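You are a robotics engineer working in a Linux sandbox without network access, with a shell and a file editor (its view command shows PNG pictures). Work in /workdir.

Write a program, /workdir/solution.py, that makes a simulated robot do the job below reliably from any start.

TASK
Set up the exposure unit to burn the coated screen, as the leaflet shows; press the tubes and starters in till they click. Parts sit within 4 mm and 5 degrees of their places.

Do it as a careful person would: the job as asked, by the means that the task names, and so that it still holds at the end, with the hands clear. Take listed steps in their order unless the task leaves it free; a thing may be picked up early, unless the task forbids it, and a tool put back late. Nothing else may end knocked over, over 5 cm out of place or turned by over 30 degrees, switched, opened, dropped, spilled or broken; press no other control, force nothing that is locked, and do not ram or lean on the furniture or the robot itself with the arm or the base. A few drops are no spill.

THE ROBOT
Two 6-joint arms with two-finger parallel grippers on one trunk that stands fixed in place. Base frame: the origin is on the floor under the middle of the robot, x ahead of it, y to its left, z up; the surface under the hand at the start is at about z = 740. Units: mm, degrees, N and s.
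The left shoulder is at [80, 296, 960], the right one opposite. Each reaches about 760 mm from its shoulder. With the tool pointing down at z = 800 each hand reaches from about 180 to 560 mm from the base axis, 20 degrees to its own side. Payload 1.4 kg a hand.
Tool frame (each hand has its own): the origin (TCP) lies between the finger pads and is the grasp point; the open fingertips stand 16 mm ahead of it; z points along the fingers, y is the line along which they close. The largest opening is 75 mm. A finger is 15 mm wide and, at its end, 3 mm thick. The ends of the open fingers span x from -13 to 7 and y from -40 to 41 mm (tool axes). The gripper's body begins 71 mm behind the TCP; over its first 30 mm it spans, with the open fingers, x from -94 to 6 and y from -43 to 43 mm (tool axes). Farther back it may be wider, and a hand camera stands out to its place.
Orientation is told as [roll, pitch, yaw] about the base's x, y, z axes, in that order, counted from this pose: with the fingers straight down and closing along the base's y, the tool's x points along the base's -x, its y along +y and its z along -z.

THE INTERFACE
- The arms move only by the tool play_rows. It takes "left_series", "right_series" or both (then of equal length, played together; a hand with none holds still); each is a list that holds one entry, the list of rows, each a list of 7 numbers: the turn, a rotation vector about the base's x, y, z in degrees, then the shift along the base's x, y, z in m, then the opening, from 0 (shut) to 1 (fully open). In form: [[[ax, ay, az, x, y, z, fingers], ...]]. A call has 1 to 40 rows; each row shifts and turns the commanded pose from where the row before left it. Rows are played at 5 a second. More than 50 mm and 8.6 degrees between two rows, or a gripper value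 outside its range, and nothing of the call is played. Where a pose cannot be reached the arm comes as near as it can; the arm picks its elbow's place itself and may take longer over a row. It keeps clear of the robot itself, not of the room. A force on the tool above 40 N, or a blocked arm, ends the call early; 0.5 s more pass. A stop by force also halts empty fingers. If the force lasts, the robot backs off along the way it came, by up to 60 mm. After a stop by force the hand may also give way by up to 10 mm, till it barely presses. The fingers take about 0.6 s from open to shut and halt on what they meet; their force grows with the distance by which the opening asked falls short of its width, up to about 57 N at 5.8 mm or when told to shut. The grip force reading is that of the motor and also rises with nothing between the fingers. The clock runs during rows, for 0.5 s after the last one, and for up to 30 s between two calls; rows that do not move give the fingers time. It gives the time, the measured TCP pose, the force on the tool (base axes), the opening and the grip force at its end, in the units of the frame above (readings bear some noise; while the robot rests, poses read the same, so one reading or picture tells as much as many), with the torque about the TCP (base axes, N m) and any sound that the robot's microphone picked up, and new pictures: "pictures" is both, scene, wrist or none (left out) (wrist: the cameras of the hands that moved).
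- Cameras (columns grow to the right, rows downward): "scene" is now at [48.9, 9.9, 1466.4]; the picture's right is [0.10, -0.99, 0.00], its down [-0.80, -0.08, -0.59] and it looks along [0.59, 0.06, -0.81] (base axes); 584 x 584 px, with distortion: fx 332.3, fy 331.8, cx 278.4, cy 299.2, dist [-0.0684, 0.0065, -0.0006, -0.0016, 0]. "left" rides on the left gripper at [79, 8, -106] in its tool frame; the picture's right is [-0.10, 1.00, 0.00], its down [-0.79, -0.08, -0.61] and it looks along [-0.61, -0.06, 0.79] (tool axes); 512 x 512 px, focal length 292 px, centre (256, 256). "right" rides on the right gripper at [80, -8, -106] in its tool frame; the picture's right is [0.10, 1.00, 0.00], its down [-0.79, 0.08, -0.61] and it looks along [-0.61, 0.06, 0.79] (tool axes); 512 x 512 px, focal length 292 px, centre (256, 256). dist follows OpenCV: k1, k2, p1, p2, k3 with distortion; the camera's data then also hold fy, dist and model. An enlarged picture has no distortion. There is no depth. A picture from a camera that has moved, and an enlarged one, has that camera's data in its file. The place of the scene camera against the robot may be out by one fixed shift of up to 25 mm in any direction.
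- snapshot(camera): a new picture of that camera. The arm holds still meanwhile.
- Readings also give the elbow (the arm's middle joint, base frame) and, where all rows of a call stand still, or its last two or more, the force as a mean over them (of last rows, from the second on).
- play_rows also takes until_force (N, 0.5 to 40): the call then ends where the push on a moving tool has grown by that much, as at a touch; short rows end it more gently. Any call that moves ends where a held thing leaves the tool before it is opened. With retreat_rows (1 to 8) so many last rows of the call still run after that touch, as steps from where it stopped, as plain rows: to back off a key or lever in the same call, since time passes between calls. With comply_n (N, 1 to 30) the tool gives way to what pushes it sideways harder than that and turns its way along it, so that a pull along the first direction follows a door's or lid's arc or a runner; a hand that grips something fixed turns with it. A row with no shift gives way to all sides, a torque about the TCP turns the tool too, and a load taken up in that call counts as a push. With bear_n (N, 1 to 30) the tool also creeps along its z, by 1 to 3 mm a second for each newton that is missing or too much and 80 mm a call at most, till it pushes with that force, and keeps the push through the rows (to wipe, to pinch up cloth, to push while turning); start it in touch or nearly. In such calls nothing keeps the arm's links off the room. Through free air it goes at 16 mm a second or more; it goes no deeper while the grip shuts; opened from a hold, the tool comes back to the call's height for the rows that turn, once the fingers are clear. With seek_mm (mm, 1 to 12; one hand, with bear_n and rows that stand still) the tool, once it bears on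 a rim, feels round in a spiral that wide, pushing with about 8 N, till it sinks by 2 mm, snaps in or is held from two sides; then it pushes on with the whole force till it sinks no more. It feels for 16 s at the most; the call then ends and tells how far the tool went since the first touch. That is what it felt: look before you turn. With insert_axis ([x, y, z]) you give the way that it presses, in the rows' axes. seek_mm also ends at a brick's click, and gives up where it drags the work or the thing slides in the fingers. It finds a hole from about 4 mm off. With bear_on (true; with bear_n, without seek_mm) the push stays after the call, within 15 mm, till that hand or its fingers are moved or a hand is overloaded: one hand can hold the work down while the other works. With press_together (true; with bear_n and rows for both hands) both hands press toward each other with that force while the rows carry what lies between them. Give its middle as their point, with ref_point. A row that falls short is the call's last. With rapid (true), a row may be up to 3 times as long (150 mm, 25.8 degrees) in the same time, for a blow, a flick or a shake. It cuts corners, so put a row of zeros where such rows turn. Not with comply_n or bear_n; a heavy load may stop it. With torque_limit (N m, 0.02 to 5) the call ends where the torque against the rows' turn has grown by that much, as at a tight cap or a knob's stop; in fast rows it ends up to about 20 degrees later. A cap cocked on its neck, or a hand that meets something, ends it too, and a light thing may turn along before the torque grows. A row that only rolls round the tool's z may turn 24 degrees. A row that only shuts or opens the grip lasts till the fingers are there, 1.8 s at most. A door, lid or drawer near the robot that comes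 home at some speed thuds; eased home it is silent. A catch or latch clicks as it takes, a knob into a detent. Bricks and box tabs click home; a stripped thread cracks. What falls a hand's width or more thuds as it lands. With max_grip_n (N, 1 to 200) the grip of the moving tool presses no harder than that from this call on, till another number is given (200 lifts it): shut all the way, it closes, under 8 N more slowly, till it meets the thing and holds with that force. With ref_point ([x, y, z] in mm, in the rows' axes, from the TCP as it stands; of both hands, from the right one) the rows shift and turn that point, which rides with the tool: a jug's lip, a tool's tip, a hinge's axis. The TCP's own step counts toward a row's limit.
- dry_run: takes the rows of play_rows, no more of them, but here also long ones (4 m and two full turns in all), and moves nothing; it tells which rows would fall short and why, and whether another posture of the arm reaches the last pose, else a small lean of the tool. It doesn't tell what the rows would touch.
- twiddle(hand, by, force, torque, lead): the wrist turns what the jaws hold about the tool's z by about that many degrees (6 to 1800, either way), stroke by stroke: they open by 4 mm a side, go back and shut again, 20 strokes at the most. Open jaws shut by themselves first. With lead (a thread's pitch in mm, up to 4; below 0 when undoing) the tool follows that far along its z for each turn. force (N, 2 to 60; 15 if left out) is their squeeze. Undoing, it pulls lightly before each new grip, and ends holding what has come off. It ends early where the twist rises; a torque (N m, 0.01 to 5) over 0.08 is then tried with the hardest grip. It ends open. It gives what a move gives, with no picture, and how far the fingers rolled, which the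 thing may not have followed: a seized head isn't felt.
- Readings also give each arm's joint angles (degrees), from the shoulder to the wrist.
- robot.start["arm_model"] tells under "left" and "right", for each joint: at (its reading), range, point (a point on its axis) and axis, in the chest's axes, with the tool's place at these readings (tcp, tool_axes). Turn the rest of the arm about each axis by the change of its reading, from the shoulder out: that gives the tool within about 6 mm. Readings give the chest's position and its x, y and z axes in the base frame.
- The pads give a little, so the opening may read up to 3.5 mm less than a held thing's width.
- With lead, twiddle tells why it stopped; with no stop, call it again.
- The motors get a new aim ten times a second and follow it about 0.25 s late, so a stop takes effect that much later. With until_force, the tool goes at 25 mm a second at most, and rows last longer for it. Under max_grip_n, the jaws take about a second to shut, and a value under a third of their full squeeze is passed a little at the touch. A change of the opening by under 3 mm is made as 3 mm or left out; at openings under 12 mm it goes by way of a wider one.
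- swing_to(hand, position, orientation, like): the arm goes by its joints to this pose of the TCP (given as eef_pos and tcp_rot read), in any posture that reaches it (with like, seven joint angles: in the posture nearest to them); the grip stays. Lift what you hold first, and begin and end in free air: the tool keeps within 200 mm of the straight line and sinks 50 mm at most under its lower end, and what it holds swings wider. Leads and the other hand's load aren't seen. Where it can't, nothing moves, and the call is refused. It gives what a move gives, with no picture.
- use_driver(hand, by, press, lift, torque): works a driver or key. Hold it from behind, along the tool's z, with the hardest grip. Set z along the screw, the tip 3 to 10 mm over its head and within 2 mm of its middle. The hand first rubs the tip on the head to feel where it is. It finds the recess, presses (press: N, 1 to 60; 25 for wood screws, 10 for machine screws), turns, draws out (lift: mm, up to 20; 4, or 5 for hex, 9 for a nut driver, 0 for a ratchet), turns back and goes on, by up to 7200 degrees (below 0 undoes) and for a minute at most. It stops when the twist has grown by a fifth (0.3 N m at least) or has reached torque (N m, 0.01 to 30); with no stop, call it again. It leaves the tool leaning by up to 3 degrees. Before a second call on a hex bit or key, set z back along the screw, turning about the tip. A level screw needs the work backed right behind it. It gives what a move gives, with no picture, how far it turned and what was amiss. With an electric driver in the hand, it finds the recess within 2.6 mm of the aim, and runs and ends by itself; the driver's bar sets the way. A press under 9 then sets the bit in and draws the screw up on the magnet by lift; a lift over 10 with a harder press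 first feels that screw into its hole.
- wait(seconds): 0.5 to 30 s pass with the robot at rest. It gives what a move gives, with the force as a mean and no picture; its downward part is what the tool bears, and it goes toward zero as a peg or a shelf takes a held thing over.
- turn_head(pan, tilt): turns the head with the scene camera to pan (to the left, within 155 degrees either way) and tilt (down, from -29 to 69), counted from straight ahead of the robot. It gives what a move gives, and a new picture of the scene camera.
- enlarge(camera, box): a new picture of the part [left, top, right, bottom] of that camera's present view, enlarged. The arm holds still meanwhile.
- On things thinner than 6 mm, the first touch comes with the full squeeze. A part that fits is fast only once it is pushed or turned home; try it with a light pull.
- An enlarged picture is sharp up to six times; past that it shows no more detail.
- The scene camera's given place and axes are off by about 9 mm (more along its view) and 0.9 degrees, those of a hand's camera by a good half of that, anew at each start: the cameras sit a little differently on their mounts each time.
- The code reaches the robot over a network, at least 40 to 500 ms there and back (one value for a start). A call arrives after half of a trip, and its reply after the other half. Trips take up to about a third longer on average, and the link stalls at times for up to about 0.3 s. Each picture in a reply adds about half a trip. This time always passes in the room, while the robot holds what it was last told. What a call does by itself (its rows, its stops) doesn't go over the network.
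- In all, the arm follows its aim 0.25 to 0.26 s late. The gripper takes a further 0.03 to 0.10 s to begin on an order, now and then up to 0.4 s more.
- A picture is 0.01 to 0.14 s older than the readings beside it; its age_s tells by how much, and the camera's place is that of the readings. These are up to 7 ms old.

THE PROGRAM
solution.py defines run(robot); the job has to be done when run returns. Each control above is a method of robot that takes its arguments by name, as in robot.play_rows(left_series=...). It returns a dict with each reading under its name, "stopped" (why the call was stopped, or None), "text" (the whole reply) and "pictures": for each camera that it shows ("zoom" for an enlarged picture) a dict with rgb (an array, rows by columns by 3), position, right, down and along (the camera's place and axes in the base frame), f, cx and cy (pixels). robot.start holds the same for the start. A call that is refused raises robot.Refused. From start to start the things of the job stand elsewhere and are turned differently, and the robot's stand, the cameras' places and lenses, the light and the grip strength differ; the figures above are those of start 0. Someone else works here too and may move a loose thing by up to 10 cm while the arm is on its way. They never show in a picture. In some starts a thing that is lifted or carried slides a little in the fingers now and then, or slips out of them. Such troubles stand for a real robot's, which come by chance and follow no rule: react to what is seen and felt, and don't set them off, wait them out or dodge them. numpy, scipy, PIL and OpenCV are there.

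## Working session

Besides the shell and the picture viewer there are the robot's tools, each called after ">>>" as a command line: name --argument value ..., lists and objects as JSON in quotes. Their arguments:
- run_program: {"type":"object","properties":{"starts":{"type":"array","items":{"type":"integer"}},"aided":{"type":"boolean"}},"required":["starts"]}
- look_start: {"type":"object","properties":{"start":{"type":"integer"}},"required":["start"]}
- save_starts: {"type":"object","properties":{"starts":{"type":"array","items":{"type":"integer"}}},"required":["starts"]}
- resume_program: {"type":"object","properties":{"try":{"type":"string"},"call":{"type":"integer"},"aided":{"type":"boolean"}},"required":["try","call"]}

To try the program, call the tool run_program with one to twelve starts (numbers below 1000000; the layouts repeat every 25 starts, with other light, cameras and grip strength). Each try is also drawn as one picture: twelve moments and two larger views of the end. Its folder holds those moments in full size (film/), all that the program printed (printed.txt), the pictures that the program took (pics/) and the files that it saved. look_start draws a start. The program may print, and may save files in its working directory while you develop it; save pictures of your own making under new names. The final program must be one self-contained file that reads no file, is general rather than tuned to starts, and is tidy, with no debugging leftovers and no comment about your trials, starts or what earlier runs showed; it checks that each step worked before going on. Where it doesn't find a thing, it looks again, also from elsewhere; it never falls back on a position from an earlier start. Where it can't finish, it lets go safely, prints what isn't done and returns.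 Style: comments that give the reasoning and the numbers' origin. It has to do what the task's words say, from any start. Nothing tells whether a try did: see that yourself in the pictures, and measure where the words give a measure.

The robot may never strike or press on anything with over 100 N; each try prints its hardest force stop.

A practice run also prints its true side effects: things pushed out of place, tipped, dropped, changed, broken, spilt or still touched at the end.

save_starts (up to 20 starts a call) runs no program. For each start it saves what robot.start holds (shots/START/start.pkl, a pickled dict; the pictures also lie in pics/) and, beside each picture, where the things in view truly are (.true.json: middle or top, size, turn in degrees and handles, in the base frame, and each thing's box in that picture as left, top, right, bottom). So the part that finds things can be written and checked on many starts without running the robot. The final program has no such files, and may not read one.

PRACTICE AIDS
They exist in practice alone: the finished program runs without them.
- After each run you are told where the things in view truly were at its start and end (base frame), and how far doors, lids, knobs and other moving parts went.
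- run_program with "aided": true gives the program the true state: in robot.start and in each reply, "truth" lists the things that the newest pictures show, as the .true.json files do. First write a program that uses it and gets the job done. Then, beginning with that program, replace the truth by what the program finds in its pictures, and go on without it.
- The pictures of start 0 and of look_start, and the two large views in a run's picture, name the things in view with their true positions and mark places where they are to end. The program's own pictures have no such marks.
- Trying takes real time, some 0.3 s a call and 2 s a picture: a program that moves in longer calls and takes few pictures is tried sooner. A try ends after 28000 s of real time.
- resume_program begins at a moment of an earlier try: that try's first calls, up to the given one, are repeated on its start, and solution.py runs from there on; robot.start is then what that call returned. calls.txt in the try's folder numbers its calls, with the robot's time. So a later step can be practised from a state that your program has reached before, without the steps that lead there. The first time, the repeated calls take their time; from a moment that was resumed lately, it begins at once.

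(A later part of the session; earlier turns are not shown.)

View /workdir/runs/073_start112/film.png

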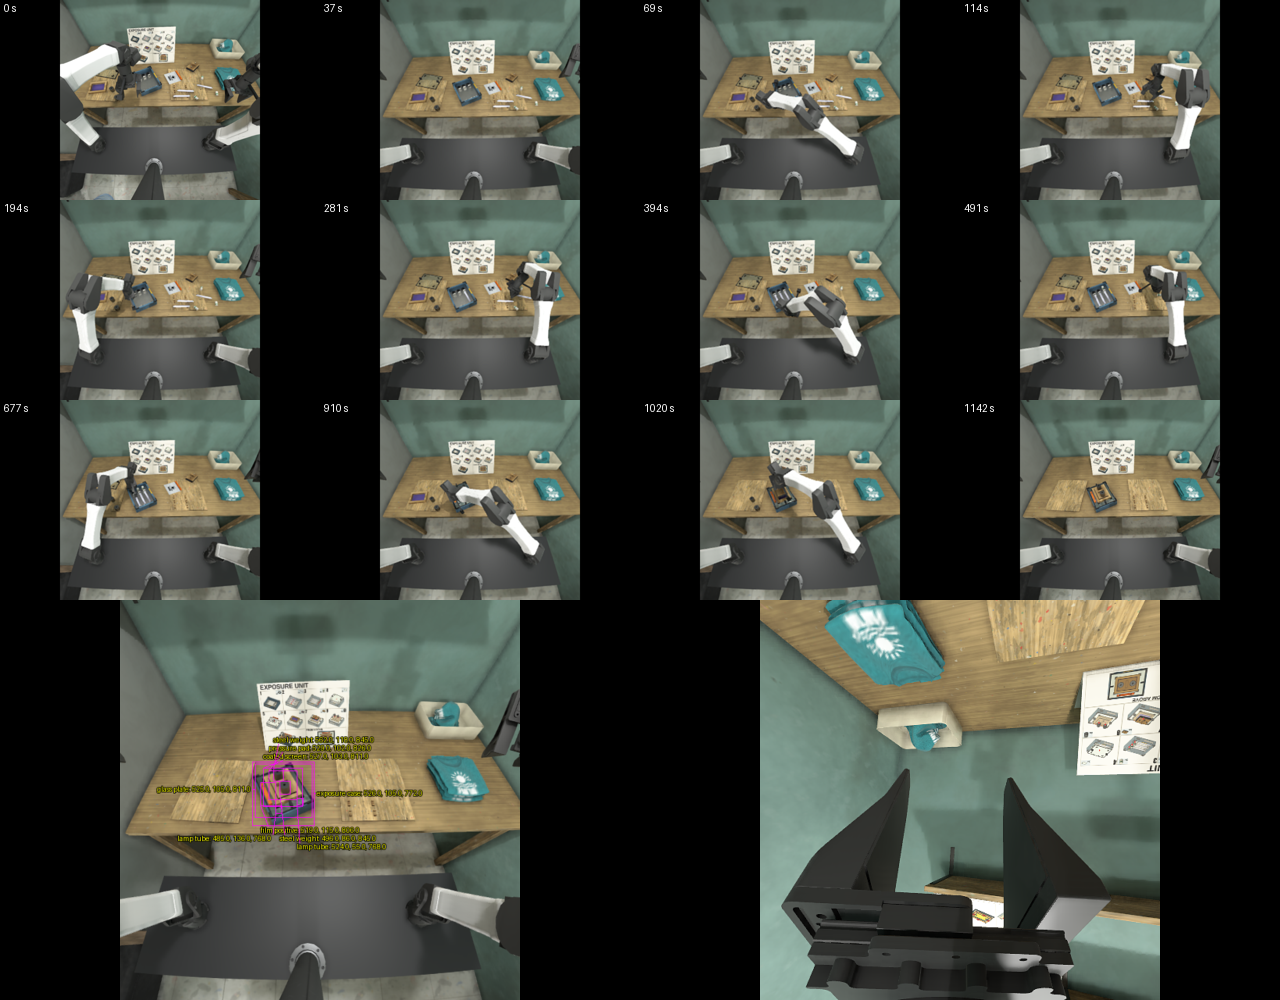

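```bash
cd /workdir && cat src/10_geometry.py src/20_model.py src/30_shapes.py
```

```text
import contextlib
import copy
import functools
import itertools

import cv2
import numpy as np
from numpy.lib.stride_tricks import sliding_window_view
from scipy.linalg import block_diag
from scipy.spatial import ConvexHull
from scipy.spatial.transform import Rotation

# ------------------------------------------------------------------------------------------------
# Geometry. Poses are 4 x 4 matrices (or stacks of them); units are mm and degrees.
# ------------------------------------------------------------------------------------------------

X, Y, Z = np.eye(3)
LEVEL_STEP = np.array([1, 1, 0, 0, 0, 1])  # the part of a step that keeps a thing on the table
inv = np.linalg.inv
norm = np.linalg.norm


def unit(v):
    return v / norm(v, axis=-1, keepdims=True)


def rot(vector):
    """The rotation matrix of a rotation vector."""
    flat = Rotation.from_rotvec(np.radians(vector).reshape(-1, 3))
    return flat.as_matrix().reshape(np.shape(vector)[:-1] + (3, 3))


def pose(R=np.eye(3), p=(0, 0, 0)):
    T = np.zeros(np.broadcast_shapes(np.shape(R)[:-2], np.shape(p)[:-1]) + (4, 4))
    T[..., :3, :3], T[..., :3, 3], T[..., 3, 3] = R, p, 1
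    return T


def shift(x=0, y=0, z=0):
    return pose(p=(x, y, z))


def turn(axis, degrees):
    return pose(rot(np.multiply.outer(degrees, axis)))


def apply(T, points):
    return np.asarray(points, float) @ T[..., :3, :3].swapaxes(-1, -2) + T[..., None, :3, 3]


def nudge(T, step):
    """T shifted by step[:3] and turned about its own origin by step[3:], both in the outer axes."""
    return pose(rot(step[..., 3:]) @ T[..., :3, :3], T[..., :3, 3] + step[..., :3])


def gap(A, B):
    """The step that nudges B into A."""
    R = A[..., :3, :3] @ B[..., :3, :3].swapaxes(-1, -2)
    angle = Rotation.from_matrix(R.reshape(-1, 3, 3)).as_rotvec(degrees=True).reshape(R.shape[:-1])
    return np.concatenate([A[..., :3, 3] - B[..., :3, 3], angle], -1)


def stride(step):
    """The length of a step as the robot limits its rows, to which 8.6 degrees are as much as 50 mm."""
    return max(norm(step[:3]), norm(step[3:]) * 50 / 8.6)


def heading(v):
    return np.degrees(np.arctan2(v[..., 1], v[..., 0]))


def angle_between(a, b):
    return np.degrees(np.arccos(np.clip((unit(a) * unit(b)).sum(-1), -1, 1)))


def spread(*sigma):
    """A covariance matrix from standard deviations."""
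    return np.diag(np.square(np.hstack(sigma), dtype=float))


def turned(cov, R):
    """The covariance of a step, told in other axes."""
    both = np.kron(np.eye(2), R)
    return both @ cov @ both.T


# ------------------------------------------------------------------------------------------------
# The arms' kinematics, with the lengths and ranges of the robot's arm model. The six angles are
# the turn of the shoulder, the pitch of upper arm, forearm and wrist, the hand's sideways lean
# and its roll; side is 1 for the left arm and -1 for the right.
# ------------------------------------------------------------------------------------------------

DOWN = turn(Y, 180)  # the tool at roll, pitch and yaw 0
UPPER_ARM, FOREARM, WRIST, HAND = 264., np.array([245., 0, 60]), 74., np.array([-44., 0, -166.3])
# The elbow is straight at -76 degrees. Near there it may flip, and friction reads as a huge force.
LOWEST, HIGHEST = np.array([[-148, -88, -63, -178, -88, -118], [148, 118, 75, -2, 88, 118]])


def shoulder(side):
    return np.array([60., 300 * side, 960])


def forward(side, angles):
    """The pose of the TCP."""
    a = np.moveaxis(np.asarray(angles, float), -1, 0)
    return (shift(*shoulder(side)) @ turn(Z, a[0]) @ shift(x=20) @ turn(Y, a[1]) @ shift(z=UPPER_ARM)
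            @ turn(Y, a[2]) @ shift(*FOREARM) @ turn(Y, a[3]) @ shift(z=-WRIST) @ turn(X, a[4])
            @ turn(Z, a[5]) @ shift(*HAND) @ DOWN)


def inverse(side, T):
    """The angles for a pose of the TCP, elbow up, and how many mm of reach are left to spare."""
    R = T[..., :3, :3] @ DOWN[:3, :3]
    w = T[..., :3, 3] - R @ HAND - shoulder(side)
    yaw = np.arctan2(w[..., 1], w[..., 0])
    c, s = np.cos(yaw)[..., None], np.sin(yaw)[..., None]
    out, across = c * R[..., 0, :] + s * R[..., 1, :], c * R[..., 1, :] - s * R[..., 0, :]
    pitch = np.arctan2(out[..., 2], R[..., 2, 2])
    lean, roll = -np.arcsin(np.clip(across[..., 2], -1, 1)), np.arctan2(across[..., 0], across[..., 1])
    x = np.hypot(w[..., 0], w[..., 1]) - 20 + WRIST * np.sin(pitch)
    z = w[..., 2] + WRIST * np.cos(pitch)
    a, b, d = UPPER_ARM, norm(FOREARM), np.hypot(x, z)
    upper = np.arctan2(x, z) - np.arccos(np.clip((a * a + d * d - b * b) / (2 * a * d), -1, 1))
    elbow = np.arccos(np.clip((d * d - a * a - b * b) / (2 * a * b), -1, 1)) - np.arctan2(FOREARM[0], FOREARM[2])
    return np.degrees(np.stack([yaw, upper, elbow, pitch - upper - elbow, lean, roll], -1)), a + b - d
# ------------------------------------------------------------------------------------------------
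# Models: things are built of convex solids, each of one material.
# ------------------------------------------------------------------------------------------------

# A material's usual colour in the pictures, the spread of its log brightness and how widely its hue
# varies (1 for paint, more for metal that mirrors what is around it). Only the differences across
# an edge are ever used, so the light and a camera's colour cast drop out. What lies behind a model
# is taken for the first one, the wood of the table. Anything may lie behind a finger, so it is
# given that same colour, which expects no particular step.
MATERIALS = {
    'wood': ((150, 122, 78), .35, 1), 'blue': ((62, 95, 122), .4, 1), 'black': ((42, 42, 42), .35, 1),
    'hole': ((20, 18, 16), .3, 1), 'white': ((185, 182, 170), .3, 1), 'floor': ((135, 132, 128), .45, 1),
    'yellow': ((205, 165, 35), .3, 1), 'purple': ((78, 55, 125), .35, 1), 'orange': ((190, 95, 38), .3, 1),
    'green': ((45, 115, 62), .3, 1), 'lamp': ((185, 178, 195), .3, 1), 'film': ((175, 175, 178), .3, 1),
    'beech': ((160, 125, 75), .35, 1), 'steel': ((85, 85, 85), .6, 1), 'mirror': ((82, 72, 55), .5, 3),
    'cap': ((130, 118, 95), .6, 4), 'chrome': ((130, 135, 125), .7, 1),
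    'cradle': ((105, 75, 45), .35, 1), 'finger': ((150, 122, 78), .4, 1),
    'board': ((160, 130, 80), .35, 1), 'room': ((110, 110, 105), 1, 6),
    'hand': ((48, 47, 46), .4, 1), 'clear': ((0, 0, 0), 1, 1)}
MATERIAL = {name: i for i, name in enumerate(MATERIALS)}


def block(x0, x1, y0, y1, z0, z1):
    return np.array([(x, y, z) for x in (x0, x1) for y in (y0, y1) for z in (z0, z1)], float)


def prism(axis, start, end, section):
    """A section of (across, z) points, drawn out along 'x' or 'y'."""
    return np.array([(a, u, z) if axis == 'x' else (u, a, z) for a in (start, end) for u, z in section], float)


def lathe(profile, x=0, y=0, sides=24):
    """A profile of (radius, z) points, spun about an upright axis through x, y."""
    a = np.arange(sides) * 2 * np.pi / sides
    return np.vstack([np.c_[x + r * np.cos(a), y + r * np.sin(a), np.full(sides, z)] for r, z in profile])


def placed(solids, T):
    return [(apply(T, points), *rest) for points, *rest in solids]


def mirrored(solids, *axes):
    """The solids together with their mirror images along the given axes."""
    for axis in axes:
        solids = solids + [(points * (1 - 2 * axis), *rest) for points, *rest in solids]
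    return solids


class Model:
    """Solids are (corner points, material) or (corner points, material, radius of the edges).

    'clear' solids are in the way but not seen; 'hand' solids hide things but are not looked for.
    """

    def __init__(self, solids):
        self.source, self.solids, edges, normals, rounding = solids, [], [], [], []
        for points, material, *radius in solids:
            hull = ConvexHull(points)
            planes = hull.equations
            same = np.abs(planes[:, None] - planes[None]).max(2) < 1e-4
            self.solids.append((planes[np.unique(same.argmax(1))], MATERIAL[material], points))
            for i, (face, neighbours) in enumerate(zip(hull.simplices, hull.neighbors)):
                for k, j in enumerate(neighbours):
                    if i < j and not same[i, j] and material not in ('clear', 'hand'):
                        edges.append(points[np.delete(face, k)])
                        normals.append(planes[[i, j], :3])
                        rounding.append(sum(radius))
        self.edges, self.normals, self.rounding = np.array(edges), np.array(normals), np.array(rounding)
        self.boxes = np.array([(points.min(0), points.max(0)) for *_, points in self.solids])
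        self.centres, self.radii = self.boxes.mean(1), norm(self.boxes[:, 1] - self.boxes[:, 0], axis=1) / 2
        self.opaque = np.array([material != MATERIAL['clear'] for _, material, _ in self.solids])
        points = np.vstack([points for *_, points in self.solids])
        self.corners = points[ConvexHull(points).vertices]
        self.middle, self.radius = self.centres.mean(0), norm(np.ptp(points, axis=0)) / 2


def cast(bodies, rays):
    """Depth, body, material and normal where unit rays from the origin first meet the (model, pose) bodies."""
    depth, body = np.full(len(rays), np.inf), np.full(len(rays), -1)
    material, normal = np.zeros(len(rays), int), np.zeros((len(rays), 3))
    for number, (model, T) in enumerate(bodies):
        R = T[:3, :3]
        origin, directions = -R.T @ T[:3, 3], rays @ R
        centres = model.centres - origin
        near = (centres ** 2).sum(1)[:, None] - (centres @ directions.T) ** 2 < model.radii[:, None] ** 2
        for k in np.flatnonzero(near.any(1) & model.opaque):
            planes, stuff, _ = model.solids[k]
            i = np.flatnonzero(near[k])
            slope = directions[i] @ planes[:, :3].T
            t = -(planes[:, :3] @ origin + planes[:, 3]) / np.where(np.abs(slope) < 1e-9, 1e-9, slope)
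            entries = np.where(slope <= -1e-9, t, -np.inf)
            entry = entries.max(1)
            hit = (entry < np.where(slope > -1e-9, t, np.inf).min(1)) & (entry > 0) & (entry < depth[i])
            i = i[hit]
            depth[i], body[i], material[i] = entry[hit], number, stuff
            normal[i] = planes[entries.argmax(1)[hit], :3] @ R.T
    return depth, body, material, normal
# ------------------------------------------------------------------------------------------------
# The things of the job, with sizes measured in close pictures. Flat things have their origin in
# the middle of the underside and their back toward +y; round ones have it in their centre and
# their axis along z.
# ------------------------------------------------------------------------------------------------

TABLE = 740.
ROWS = (-45, 0, 45)  # y of the lamps in the case
TUBE_X, SOCKET_X = -24, 78


def corner_guides(x, y, length, thickness, bottom, top):
    """Four black angles around a rectangle of half sizes x and y, with a lead-in of 2 mm."""
    def section(inner):
        outer = inner + thickness
        return [(outer, bottom), (inner, bottom), (inner, top - 2), (inner + 2, top), (outer, top)]
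    return mirrored([(prism('x', x + thickness - length, x + thickness, section(y)), 'black'),
                     (prism('y', y + thickness - length, y + thickness, section(x)), 'black')], X, Y)


def case_solids():
    solids = [(block(-102, 102, -78, 78, 0, 8), 'floor'), (block(-30, 30, -88, -80, 56, 56.2), 'yellow')]
    solids += mirrored([(block(-114, 114, 78, 90, 0, 56), 'blue', 1.2)], Y)
    solids += mirrored([(block(102, 114, -78, 78, 0, 56), 'blue', 1.2)], X)
    solids += corner_guides(109, 85, 30, 5, 56, 65)
    clip = mirrored([(prism('x', 54, 62, [(11.2, 8), (8.2, 8), (8.2, 28.1), (10.7, 30), (11.2, 30)]), 'white')], Y)
    clip += [(block(54, 62, -8.2, 8.2, 8, 20), 'white'),
             (prism('y', -11, 11, [(69.5, 8), (75.5, 8), (75.5, 37.3), (71.5, 37.3), (69.5, 35.3)]), 'white')]
    socket = [(lathe([(15, 8), (15, 21)]), 'black'), (lathe([(11, 21), (11, 21.05)]), 'hole')]
    for y in ROWS:
        solids += placed(mirrored(clip, X), shift(TUBE_X, y)) + placed(socket, shift(SOCKET_X, y))
    return solids


def glass_solids():
    tab_and_pin = [(block(83, 104.5, -4.8, 4.8, 4, 29.6), 'black', 1.5),
                   (lathe([(3, 4), (3, 18.5), (1.5, 20)], 35, 68, 16), 'mirror')]
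    return ([(block(-103, 103, -79, 79, 0, 4), 'clear')] + mirrored([(block(-108, 108, 79, 84, 0, 4), 'black')], Y)
            + mirrored([(block(103, 108, -79, 79, 0, 4), 'black')] + tab_and_pin, X)
            + placed(corner_guides(75.9, 55.9, 16, 4, 4, 14), shift(y=-2)))


def film_solids():
    return ([(block(-60, 60, -63, 49, 0, .6), 'film'), (block(-55, 55, 49, 63, 0, 12.6), 'orange'),
             (lathe([(11.25, .6), (11.25, .65)], 0, 2), 'black')]
            + mirrored([(lathe([(3.7, 12.6), (3.7, 12.65)], 35, 56, 16), 'hole')], X))


def screen_solids():
    return ([(block(-59, 59, -39, 39, 0, 1.4), 'purple')] + mirrored([(block(-75, 75, 39, 55, 0, 20), 'beech', 1)], Y)
            + mirrored([(block(59, 75, -39, 39, 0, 20), 'beech', 1)], X))


def pad_solids():
    foam = np.r_[block(-55.7, 55.7, -35.7, 35.7, 0, 0), block(-57.5, 57.5, -37.5, 37.5, 2, 20.3)]
    peg = [(lathe([(4, 24.8), (4, 37.5), (2.5, 39)], 37, 0, 16), 'mirror')]
    return [(foam, 'black'), (block(-57.5, 57.5, -37.5, 37.5, 20.3, 24.8), 'beech', .4),
            (block(-6, 6, -24.8, 24.8, 24.8, 46.8), 'beech', 1.6)] + mirrored(peg, X)


def weight_solids():
    bore = [(lathe([(4.7, 18), (4.7, 18.06)], sides=16), 'hole')]
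    return [(lathe([(18, -18), (18, 18)], sides=32), 'mirror')] + mirrored(bore, Z)


def starter_solids():
    return [(lathe([(8.8, -18), (10.5, -16.6), (10.5, 6)]), 'white'), (lathe([(10.5, 6), (10.5, 12)]), 'green'),
            (lathe([(10.5, 12), (10.5, 17.3), (9.1, 18)]), 'white')]


def tube_solids():
    return [(lathe([(7.72, -59.3), (7.72, 59.3)]), 'lamp')] + mirrored([(lathe([(7.9, 59.3), (7.9, 68)]), 'cap')], Z)


def board_solids():
    return [(block(-150, 150, -170, 170, 0, 9), 'board')]


def lamp_board_solids():
    cradle = [(block(-4, 4, -12, 12, 9, 13), 'cradle')] + mirrored([(block(-4, 4, 9, 12, 13, 21), 'cradle')], Y)
    return board_solids() + [solid for x in (-115, -11) for y in (-142, -94, -46) for solid in placed(cradle, shift(x, y))]


def leaflet_solids():
    """The foot of the leaflet, which leans back, and the room that it takes up with its stand."""
    return [(prism('x', -215, 215, [(0, 0), (3, 0), (23, 100), (20, 100)]), 'white'),
            (prism('x', -215, 215, [(20, 100), (23, 100), (63, 300), (60, 300)]), 'hand'),
            (block(-220, 220, -5, 150, 0, 300), 'clear')]


# A finger as (z, x of its slanting back edge, thickness) in the tool's frame; its straight edge is at x = 6.5.
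FINGER = np.array([(16, -7, 2.7), (8, -14, 4.3), (-2, -23, 5.9), (-14, -38, 8.7), (-28, -58, 14.8),
                   (-42, -78, 23), (-55, -97, 31), (-71, -97, 31)])
TIP = FINGER[0, 0]


@functools.cache
def fingertips(width):
    """The outline of the fingers' last 44 mm as their own camera sees it."""
    rings = [[(6.5, width / 2, z), (6.5, width / 2 + thickness, z), (-7.1 - .84 * (TIP - z), width / 2 + thickness, z),
              (-7.1 - .84 * (TIP - z), width / 2 + .038 * (TIP - z), z)] for z, _, thickness in FINGER[:5]]
    model = Model(mirrored([(np.array(a + b), 'finger') for a, b in zip(rings, rings[1:])], Y))
    z, y = model.edges[..., 2], model.edges[:, :1, 1]
    joint = (z[:, 0] == z[:, 1]) & (z[:, 0] < TIP)
    inner_crease = (model.normals[..., 0] > .9).any(1) & (model.normals[..., 1] * np.sign(y) < -.9).any(1)
    keep = ~joint & ~inner_crease & (model.normals.prod(1).sum(1) < .9)
    model.edges, model.normals, model.rounding = model.edges[keep], model.normals[keep], model.rounding[keep]
    return model


@functools.cache
def hand_model(width):
    """The gripper, a little oversize, as something that hides other things."""
    rings = [block(back - 1, 7, width / 2 - .3, width / 2 + thickness + .7, z + .7, z) for z, back, thickness in FINGER]
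    fingers = [(np.vstack(rings[a:b + 1]), 'hand') for a, b in ((0, 2), (2, 3), (3, 4), (4, 7))]
    return Model(mirrored(fingers, Y) + [(block(-96, 12, -48, 48, -170, -66), 'hand')])


@functools.cache
def hand_points(width):
    """Points that stand for the gripper, its camera and the wrist, and the room that each needs."""
    points = []
    for z in (16, 12, 8, 3, -2, -8, -14, -21, -28, -42, -55):
        back, thickness = (np.interp(-z, -FINGER[:, 0], FINGER[:, k]) for k in (1, 2))
        points += [(x, side * (width / 2 + y), z) for x in np.linspace(6.5, back, min(7, int(3 - back / 7)))
                   for y in (0, thickness) for side in (1, -1)]
    points += [(x, y, z) for x in (6, -44, -94) for y in (-43, -15, 15, 43) for z in (-71, -101)]
    points += [(x, y, z) for x, z in ((89, -98), (69, -114), (105, -119), (40, -110)) for y in (-21, -10, 0, 10, 21)]
    room = .02 * norm(np.array(points) - (0, 0, TIP), axis=1)  # the hand may lean a degree more than is known
    return np.array(points + [(-44, 0, -120), (-44, 0, -166)], float), np.r_[room, 36, 45]
```

```bash
cd /workdir && cat src/40_vision.py src/50_finding.py
```

```text
# ------------------------------------------------------------------------------------------------
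# Vision: a model's pose in a camera's frame is found by laying its edges on those of the picture.
# ------------------------------------------------------------------------------------------------

def tone(rgb):
    """Log brightness, log red over green and log green over blue; 12 levels calm the dark pixels."""
    return np.log(np.asarray(rgb, np.float32) + 12) @ np.float32([[1 / 3, 1, 0], [1 / 3, -1, 1], [1 / 3, 0, -1]])


# For each pair of materials: the step of tone that their edge should show, in units of its spread.
# Where that is under 1.3 the step may have either sign, and any change of brightness will do.
_TONES = tone([colour for colour, _, _ in MATERIALS.values()])
_VARIANCES = np.square([(brightness, .07 * hue, .1 * hue) for _, brightness, hue in MATERIALS.values()])
STEP_SPREAD = np.sqrt(_VARIANCES[:, None] + _VARIANCES[None])
STEP = (_TONES[:, None] - _TONES[None]) / STEP_SPREAD
CONTRAST = norm(STEP, axis=2)
SIGNED = CONTRAST > 1.3
DIRECTIONS = 24  # into which edges are sorted for the coarse search


def sorted_direction(normals):
    return np.round(heading(normals) * DIRECTIONS / 360).astype(int) % DIRECTIONS


class View:
    """A picture without distortion. `given` is the camera's pose as the robot tells it."""

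    def __init__(self, picture):
        self.rgb, self.f, self.size = picture['rgb'], picture['f'], np.array(picture['rgb'].shape[1::-1])
        self.centre = np.array([picture['cx'], picture['cy']]) - .5  # pixels' middles at whole numbers
        if 'dist' in picture:
            lens, ideal = (np.array([[self.f, 0, self.centre[0]], [0, fy, self.centre[1]], [0, 0, 1]])
                           for fy in (picture['fy'], self.f))
            self.rgb = cv2.undistort(self.rgb, lens, np.array(picture['dist'], float), None, ideal)
        self.smooth = cv2.GaussianBlur(self.rgb.astype(np.float32), (0, 0), .8)
        u, _, v = np.linalg.svd(np.c_[picture['right'], picture['down'], picture['along']])
        self.given = pose(u @ v, picture['position'])
        self.maps = {}

    def pixel(self, points):
        return self.centre + self.f * points[..., :2] / np.maximum(points[..., 2:], 1)

    def ray(self, pixels):
        return unit(np.c_[(pixels - self.centre) / self.f, np.ones(len(pixels))])

    def linearise(self, M, points):
        """The pixels of a model's points at pose M, and how they move as M is nudged."""
        arms = points @ M[:3, :3].T
        seen = arms + M[:3, 3]
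        moves = np.concatenate([np.broadcast_to(np.eye(3), (len(points), 3, 3)),
                                np.radians(1) * np.cross(np.eye(3), arms[:, None])], 1)
        slopes = (moves[..., :2] - moves[..., 2:] * (seen[:, :2] / seen[:, 2:])[:, None]) / seen[:, 2, None, None]
        return self.pixel(seen), self.f * slopes.transpose(0, 2, 1)

    def samples(self, model, M, others, spacing):
        """Points on the model's visible edges, some pixels apart, with what lies on either side."""
        eye = inv(M)[:3, 3]
        facing = np.einsum('ekj,ej->ek', model.normals, eye - model.edges[:, 0]) > 0
        crease = facing.all(1) & (model.normals.prod(1).sum(1) < .75)  # a gentler one does not show
        ends = apply(M, model.edges)
        edge = np.flatnonzero(((facing.sum(1) == 1) | crease) & (ends[..., 2].max(1) > 25))
        lengths = np.minimum(norm(np.diff(self.pixel(ends[edge]), axis=1)[:, 0], axis=1), 1500) / spacing
        counts = np.diff(np.floor(np.r_[0, np.cumsum(lengths)] + .5)).astype(int)
        edge = np.repeat(edge, counts)
        part = (np.arange(len(edge)) - np.repeat(np.cumsum(counts) - counts, counts) + .5) / np.repeat(counts, counts)
        along = model.edges[edge, 1] - model.edges[edge, 0]
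        points = model.edges[edge, 0] + along * part[:, None]
        seen = apply(M, points)
        pixels = self.pixel(seen)
        bodies = [(model, M), *others]
        keep = np.flatnonzero((seen[:, 2] > 25) & (pixels > 3).all(1) & (pixels < self.size - 4).all(1))
        keep = keep[cast(bodies, unit(seen[keep]))[0] > norm(seen[keep], axis=1) - .5]
        edge, along, points, pixels = edge[keep], along[keep], points[keep], pixels[keep]
        normals = unit(self.pixel(apply(M, points + .1 * unit(along))) - pixels + 1e-12)[:, ::-1] * (-1, 1)
        rays = self.ray(np.vstack([pixels + 1.5 * normals, pixels - 1.5 * normals]))
        _, body, stuff, faces = cast(bodies, rays)
        sights = rays @ self.given[:3, :3].T
        ground = self.given[:2, 3] + sights[:, :2] * (TABLE - self.given[2, 3]) / np.minimum(sights[:, 2:], -1e-6)
        stuff[(body < 0) & (np.abs(ground - (600, 0)) > (400, 750)).any(1)] = MATERIAL['room']
        # Bare metal looks brown where it mirrors the table, and grey where it mirrors the room.
        rising = (rays - 2 * faces * (rays * faces).sum(1, keepdims=True)) @ self.given[2, :3] > -.1
        for brown, grey in (('mirror', 'steel'), ('cap', 'chrome')):
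            stuff[(stuff == MATERIAL[brown]) & rising] = MATERIAL[grey]
        stuff, faces = stuff.reshape(2, -1), faces.reshape(2, -1, 3)
        own = (body == 0).reshape(2, -1).any(0)  # else the edge is that of something in front
        keep = own & ((stuff[0] != stuff[1]) | (faces.prod(0).sum(1) < .75))
        # A rounded edge shows a little inside the sharp one, and as a crease it is blurred.
        both, radius = model.normals[edge].sum(1), model.rounding[edge]
        outward = unit(np.cross(along, eye - points))
        outward *= np.sign((outward * both).sum(1, keepdims=True))
        points = points + radius[:, None] * (np.where(crease[edge, None], unit(both), outward) - both)
        weights = np.clip(CONTRAST[stuff[0], stuff[1]] / 3, .2, 1) * np.where(crease[edge] & (radius > 0), .5, 1)
        # Long edges of one direction must not outvote the few that fix a tube's place along itself.
        direction = sorted_direction(normals) % (DIRECTIONS // 2)
        weights *= np.minimum(1, .2 * keep.sum() / np.bincount(direction, keep)[direction].clip(1))
        normals = normals * np.where(stuff[0] < stuff[1], -1, 1)[:, None]
        return points[keep], normals[keep], np.sort(stuff, 0)[::-1, keep], weights[keep]

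    def peaks(self, pixels, normals, pairs, reach):
        """How well the picture's edges along each normal suit the pair of materials, and where they lie."""
        steps = np.arange(-reach - 3, reach + 4)
        lines = pixels[:, None] + steps[:, None] * normals[:, None]
        sideways = normals[:, None, ::-1] * (1.5, -1.5)
        colours = sum(cv2.remap(self.smooth, np.float32(lines + k * sideways), None, cv2.INTER_LINEAR,
                                borderMode=cv2.BORDER_REPLICATE) for k in (-1, 0, 1)) / 3
        slopes = norm(colours[:, 2:] - colours[:, :-2], axis=2)
        before, slope, after = slopes[:, 1:-3], slopes[:, 2:-2], slopes[:, 3:-1]
        peak = (slope >= before) & (slope > after)
        places = steps[3:-3] + peak * .5 * (before - after) / np.minimum(before - 2 * slope + after, -1e-6)
        strength = np.tanh(slope / (colours[:, 3:-3].mean(2) + 25) / .16)  # a step of a sixth is a clear edge
        tones, pairs = tone(colours), tuple(pairs)
        step = (tones[:, 5:-1] - tones[:, 1:-5]) / STEP_SPREAD[pairs][:, None]
        alike = (step * STEP[pairs][:, None]).sum(2) / (norm(step, axis=2) * CONTRAST[pairs][:, None] + 1e-6)
        return peak * strength * np.where(SIGNED[pairs][:, None], np.clip((alike - .15) / .5, 0, 1), 1), places

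    def response(self, scale, first, second, direction):
        """A shrunk map, 0 to 1, of the edges between two materials that run in one direction."""
        key = scale, first, second, direction
        if scale not in self.maps:
            tones = tone(cv2.resize(self.smooth, None, fx=1 / scale, fy=1 / scale, interpolation=cv2.INTER_AREA))
            self.maps[scale] = [cv2.Sobel(tones, -1, dx, 1 - dx) / 4 for dx in (1, 0)]
        pair = first, second
        if key[:3] not in self.maps:
            # Full marks go to 0.4 of the expected step, or to a change of brightness by a quarter.
            gauge = STEP[pair] / STEP_SPREAD[pair] / CONTRAST[pair] ** 2 / .4 if SIGNED[pair] else X / .25
            self.maps[key[:3]] = [slope @ np.float32(gauge) for slope in self.maps[scale]]
        if key not in self.maps:
            dx, dy = self.maps[key[:3]]
            c, s = np.float32([f(direction * 2 * np.pi / DIRECTIONS) for f in (np.cos, np.sin)])
            across = dx * c + dy * s
            sharp = np.clip((across if SIGNED[pair] else np.abs(across)) - 1.2 * np.abs(dy * c - dx * s), 0, 1)
            self.maps[key] = .3 * sharp + .7 * cv2.blur(cv2.dilate(sharp, np.ones((3, 3), np.uint8)), (3, 3))
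        return self.maps[key]


class Fit:
    """A pose M in the camera's frame; score is the share of the model's edges that the picture bears out.

    info and pull are the normal equations of the picture alone, for a step from M.
    """

    def __init__(self, M, score=0., count=0, info=None, pull=None):
        self.M, self.score, self.count, self.info, self.pull = M, score, count, info, pull


def search(view, model, M, root, others, tries=120):
    """Likely poses around M, best first; root @ root.T is the covariance of M.

    Shapes of the outline are drawn at random, and each is slid over the picture as a whole.
    """
    points, normals, pairs, weights = view.samples(model, M, others, 6)
    if len(points) < 12:
        return
    few = np.linspace(0, len(points) - 1, min(len(points), 220)).astype(int)
    points, normals, pairs, weights = points[few], normals[few], pairs[:, few], np.float32(weights[few])
    slopes = view.linearise(M, points)[1] @ root
    slide = slopes.mean(0)
    cov = slide @ slide.T + np.eye(2) / 2
    gain = slide.T @ inv(cov)
    reshape = np.eye(6) - gain @ slide
    bend = np.sqrt((np.einsum('ni,nij->nj', normals, slopes @ reshape) ** 2).sum(1).mean())
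    span = 2.7 * np.sqrt(cov.diagonal().max())
    scale = int(np.clip(np.ceil(max(span / 30, bend / 2.5)), 2, 6))
    r = int(min(span / scale + 1, 45))
    keys, which = np.unique(np.c_[pairs.T, sorted_direction(normals)], axis=0, return_inverse=True)
    maps = np.stack([view.response(scale, *key) for key in keys])
    border, last = 2 * r + 1, np.array(maps.shape[:0:-1])
    padded = np.pad(maps, ((0, 0), (border, border), (border, border)), constant_values=.25)
    windows = sliding_window_view(padded, (border, border), axis=(1, 2))
    slides = np.stack(np.meshgrid(*[np.arange(-r, r + 1) * scale] * 2), -1)
    unlikely = np.einsum('abi,ij,abj->ab', slides, inv(cov), slides)
    random, found = np.random.default_rng(0), []
    tries = int(np.clip(tries * (bend / scale / 2) ** 2, 4, tries))
    for k in range(tries * 3 // 2):
        z = reshape @ random.normal(size=6)
        z = 1.2 * z * (k > 0) if k < tries else found[k % 3][1] + .4 * z  # the last third polish the best
        pixels = view.pixel(apply(nudge(M, root @ z), points))
        cells = np.clip(np.round((pixels + .5) / scale - .5).astype(int), -r - 1, last + r) + r + 1
        scores = np.tensordot(weights / weights.sum(), windows[which.ravel(), cells[:, 1], cells[:, 0]], 1)
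        scores = scores - .006 * (unlikely + z @ z)
        best = np.unravel_index(scores.argmax(), scores.shape)
        found.append((scores[best], z, gain @ slides[best], pixels + slides[best]))
        found.sort(key=lambda entry: -entry[0])
    given = []
    for _, z, extra, pixels in found:
        if all(np.abs(pixels - other).max() > 3 * scale for other in given):
            given.append(pixels)
            z = z + extra
            for _ in range(2):
                now, slopes = view.linearise(nudge(M, root @ z), points)
                A = (slopes @ root).reshape(-1, 6)
                z = z + np.linalg.solve(A.T @ A + np.eye(6) * len(points) * .05, A.T @ (pixels - now).ravel())
            yield nudge(M, root @ z), scale


def refine(view, model, M, expected, root, others, reaches, spacing=5):
    """Pull the model's edges onto the picture's, looking so many pixels to either side."""
    for reach in reaches:
        points, normals, pairs, weights = view.samples(model, M, others, spacing)
        if len(points) < 12:
            return Fit(M)
        start, rows = view.pixel(apply(M, points)), np.arange(len(points))
        strengths, places = view.peaks(start, normals, pairs, reach)
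        for tolerance in np.geomspace(reach / 1.6, max(reach / 5, .7), 5):
            pixels, slopes = view.linearise(M, points)
            slopes = np.einsum('ni,nij->nj', normals, slopes)
            misses = places - ((pixels - start) * normals).sum(1)[:, None]
            likely = strengths * np.exp(-.5 * (misses / tolerance) ** 2)
            best = likely.argmax(1)
            trusted = slopes * (likely[rows, best] * weights / (2 * tolerance) ** 2)[:, None]
            info = trusted.T @ slopes
            pull = trusted.T @ misses[rows, best] + info @ gap(M, expected)
            M = nudge(expected, root @ np.linalg.solve(root.T @ info @ root + np.eye(6), root.T @ pull))
    score = (strengths * np.exp(-.5 * (misses / 1.2) ** 2)).max(1) @ weights / weights.sum()
    return Fit(M, score, len(points), info, pull - info @ gap(M, expected))


def locate(view, model, expected, cov, others=(), starts=3):
    """The best fit of a model that is expected at a pose with that covariance."""
    root = np.linalg.cholesky(cov + 1e-6 * np.eye(6))
    fits = [refine(view, model, M, expected, root, others, (2 * scale + 1, 4), 7)
            for _, (M, scale) in zip(range(starts), search(view, model, expected, root, others))]
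    best = max(fits, key=lambda fit: fit.score, default=Fit(expected))
    return refine(view, model, best.M, expected, root, others, (4, 3))
# ------------------------------------------------------------------------------------------------
# Finding things anywhere on the table, in a picture that is redrawn as if taken straight down.
# ------------------------------------------------------------------------------------------------

STRAIGHT_DOWN = np.c_[-Y, -X, -Z]  # the axes of the redrawn picture
BACKDROP = Model([(block(-4000, 4000, -4000, 4000, 2000, 2001), 'room')])  # of no particular colour


def overhead(views, camera, region):
    """One view, at 1 mm a pixel, of the region (x0, x1, y0, y1) from views taken at one true camera pose.

    The first view is the whole picture; the others are enlargements, each with its own exposure.
    """
    x0, x1, y0, y1 = region
    eye = camera[:3, 3]
    f, size = eye[2] - TABLE, (int(y1 - y0), int(x1 - x0))
    centre = np.array([y1 - eye[1], x1 - eye[0]])
    to_rays = camera[:3, :3].T @ STRAIGHT_DOWN @ np.array([[1, 0, -centre[0]], [0, 1, -centre[1]], [0, 0, f]])
    total, shares, whole = 0, 0, None
    for view in views:
        warp = np.array([[view.f, 0, view.centre[0]], [0, view.f, view.centre[1]], [0, 0, 1]]) @ to_rays
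        feather = np.float32(np.outer(*(np.hanning(n) for n in view.size[::-1])))
        rgb, share = (cv2.warpPerspective(image, warp, size, flags=cv2.INTER_LINEAR | cv2.WARP_INVERSE_MAP)
                      for image in (np.float32(view.rgb), feather))
        if whole is None:
            whole, share = rgb, share * 1e-4
        elif share.max() > .01:
            rgb *= whole[share > .01].mean(0) / rgb[share > .01].mean(0)
        total, shares = total + rgb * share[..., None], shares + share[..., None]
    rgb = np.uint8(np.clip(total / np.maximum(shares, 1e-12), 0, 255))
    right, down, along, position = (views[0].given @ inv(camera) @ pose(STRAIGHT_DOWN, eye))[:3].T
    return View(dict(rgb=rgb, f=f, cx=centre[0] + .5, cy=centre[1] + .5, position=position, right=right, down=down, along=along))


def scan(top, camera, model, rests, behind):
    """The likeliest poses of a model in an overhead view's frame; rests are its poses at x = y = 0.

    Seen straight down, a thing that slides over the table keeps its outline, but for the way its
    upright sides show. So one outline serves for a patch of some 350 mm. `camera` may have been
    corrected since the view was drawn, so each find is slid along its ray to its rest's true height.
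    """
    scale = int(np.clip(model.radius / 15, 2, 6))  # larger things leave more slack between two yaws
    to_camera, found = inv(pose(STRAIGHT_DOWN, (0, 0, TABLE + top.f))), []
    patches = np.ceil(top.size / 350).astype(int)
    half = (top.size / patches / scale / 2).astype(int) + 1
    for index in np.ndindex(*patches):
        middle = (np.array(index) + .5) * top.size / patches
        best, which = np.zeros(2 * half[::-1], np.float32), np.zeros(2 * half[::-1], int)
        for k, rest in enumerate(rests):
            M = to_camera @ rest
            M[:2, 3] = (middle - top.centre) * M[2, 3] / top.f
            points, normals, pairs, weights = top.samples(model, M, behind, 2 * scale)
            corners = np.round((top.pixel(apply(M, points)) + .5) / scale - .5).astype(int) - half
            scores = np.zeros_like(best)
            for corner, pair, direction, weight in zip(corners, pairs.T, sorted_direction(normals), weights):
                edges = top.response(scale, *pair, direction)
                (left, up), (right, down) = np.maximum(corner, 0), np.minimum(corner + 2 * half, edges.shape[::-1])
                scores[up - corner[1]:down - corner[1], left - corner[0]:right - corner[0]] += \
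                    edges[up:down, left:right] * np.float32(weight / weights.sum())
            which[scores > best] = k
            best = np.maximum(best, scores)
        peaks = np.argwhere((best >= cv2.dilate(best, np.ones((9, 9), np.uint8))) & (best > .2))
        for row, column in peaks:
            rest, ray = rests[which[row, column]], top.ray([middle + (np.array([column, row]) - half) * scale])[0]
            M = pose((to_camera @ rest)[:3, :3], ray * (rest[2, 3] - camera[2, 3]) / (camera[2, :3] @ ray))
            found.append((best[row, column], M))
    top.maps.clear()
    return [M for _, M in sorted(found, key=lambda entry: -entry[0])]


def stencils(top, evidence, outside, yaws):
    """Poses at which a shape best has evidence (-1 to 1) for it within 25 mm of its outline, and none as far outside.

    outside(u, v) is the distance from the shape, with u to the right and v toward the robot. Each
    pose comes with the share of full marks that it got, and lies 300 mm to the side of the others.
    """
    evidence = cv2.resize(np.float32(evidence), None, fx=.5, fy=.5, interpolation=cv2.INTER_AREA)
    u, v = np.meshgrid(*[np.arange(-120, 121) * 2] * 2)
    scores = []
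    for c, s in zip(np.cos(np.radians(yaws)), np.sin(np.radians(yaws))):
        distance = outside(c * u - s * v, s * u + c * v)
        marks = np.float32(-np.sign(distance) * (np.abs(distance) < 25))
        scores.append(cv2.filter2D(evidence, -1, marks / np.abs(marks).sum(), borderType=cv2.BORDER_CONSTANT))
    scores = np.array(scores)
    while True:
        k, row, column = np.unravel_index(scores.argmax(), scores.shape)
        middle = 2 * np.array([column, row]) + .5 - top.centre
        yield pose(STRAIGHT_DOWN.T, (*middle, top.f)) @ turn(Z, yaws[k] - 90), scores.max()
        scores[:, :, max(column - 150, 0):column + 150] = 0


def grained_boards(top, free):
    """The left and right board in an overhead view's frame. Their grain runs across the table's."""
    brightness = cv2.GaussianBlur(np.ascontiguousarray(tone(top.rgb)[..., 0]), (0, 0), 1.2)
    grain = np.float32(cv2.medianBlur(np.uint8(np.clip(np.abs(cv2.Sobel(brightness, -1, 1, 0)) * 1500, 0, 255)), 7))
    level = 2.5 * np.percentile(grain, 25) + 1  # a quarter of the view is surely bare table
    # A board is 300 by 340 mm; with their blur and shadow its sides seem 11 mm farther out.
    found = stencils(top, free * np.clip(grain / level - 1, -1, 1),
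                     lambda u, v: np.maximum(np.abs(u) - 163, np.abs(v) - 173), np.arange(-12, 13))
    return sorted((shift(*-M[:2, 3] * 9 / top.f) @ M for M, _ in itertools.islice(found, 2)), key=lambda M: M[0, 3])


def white_leaflet(top, free, case):
    """The leaflet's foot in an overhead view's frame, or None. Paper is as bright as wood, and far less red."""
    tones = tone(top.smooth)
    tones -= np.median(tones, (0, 1))
    paper = np.where((tones[..., 0] > -.2) & (tones[..., 1:].sum(2) < -.25), 1, -1)
    (column, row), (rows, columns) = top.pixel(case[:3, 3]), np.indices(free.shape)
    behind_case = (rows < row) & (np.abs(columns - column) < 500)  # a pale floor or laundry is much like paper
    M, score = next(stencils(top, free * paper * behind_case,
                             lambda u, v: np.where(v > -60, np.maximum(np.abs(u) - 218, v), 99), np.arange(-30, 31, 2)))
    return M if score > .35 else None
```

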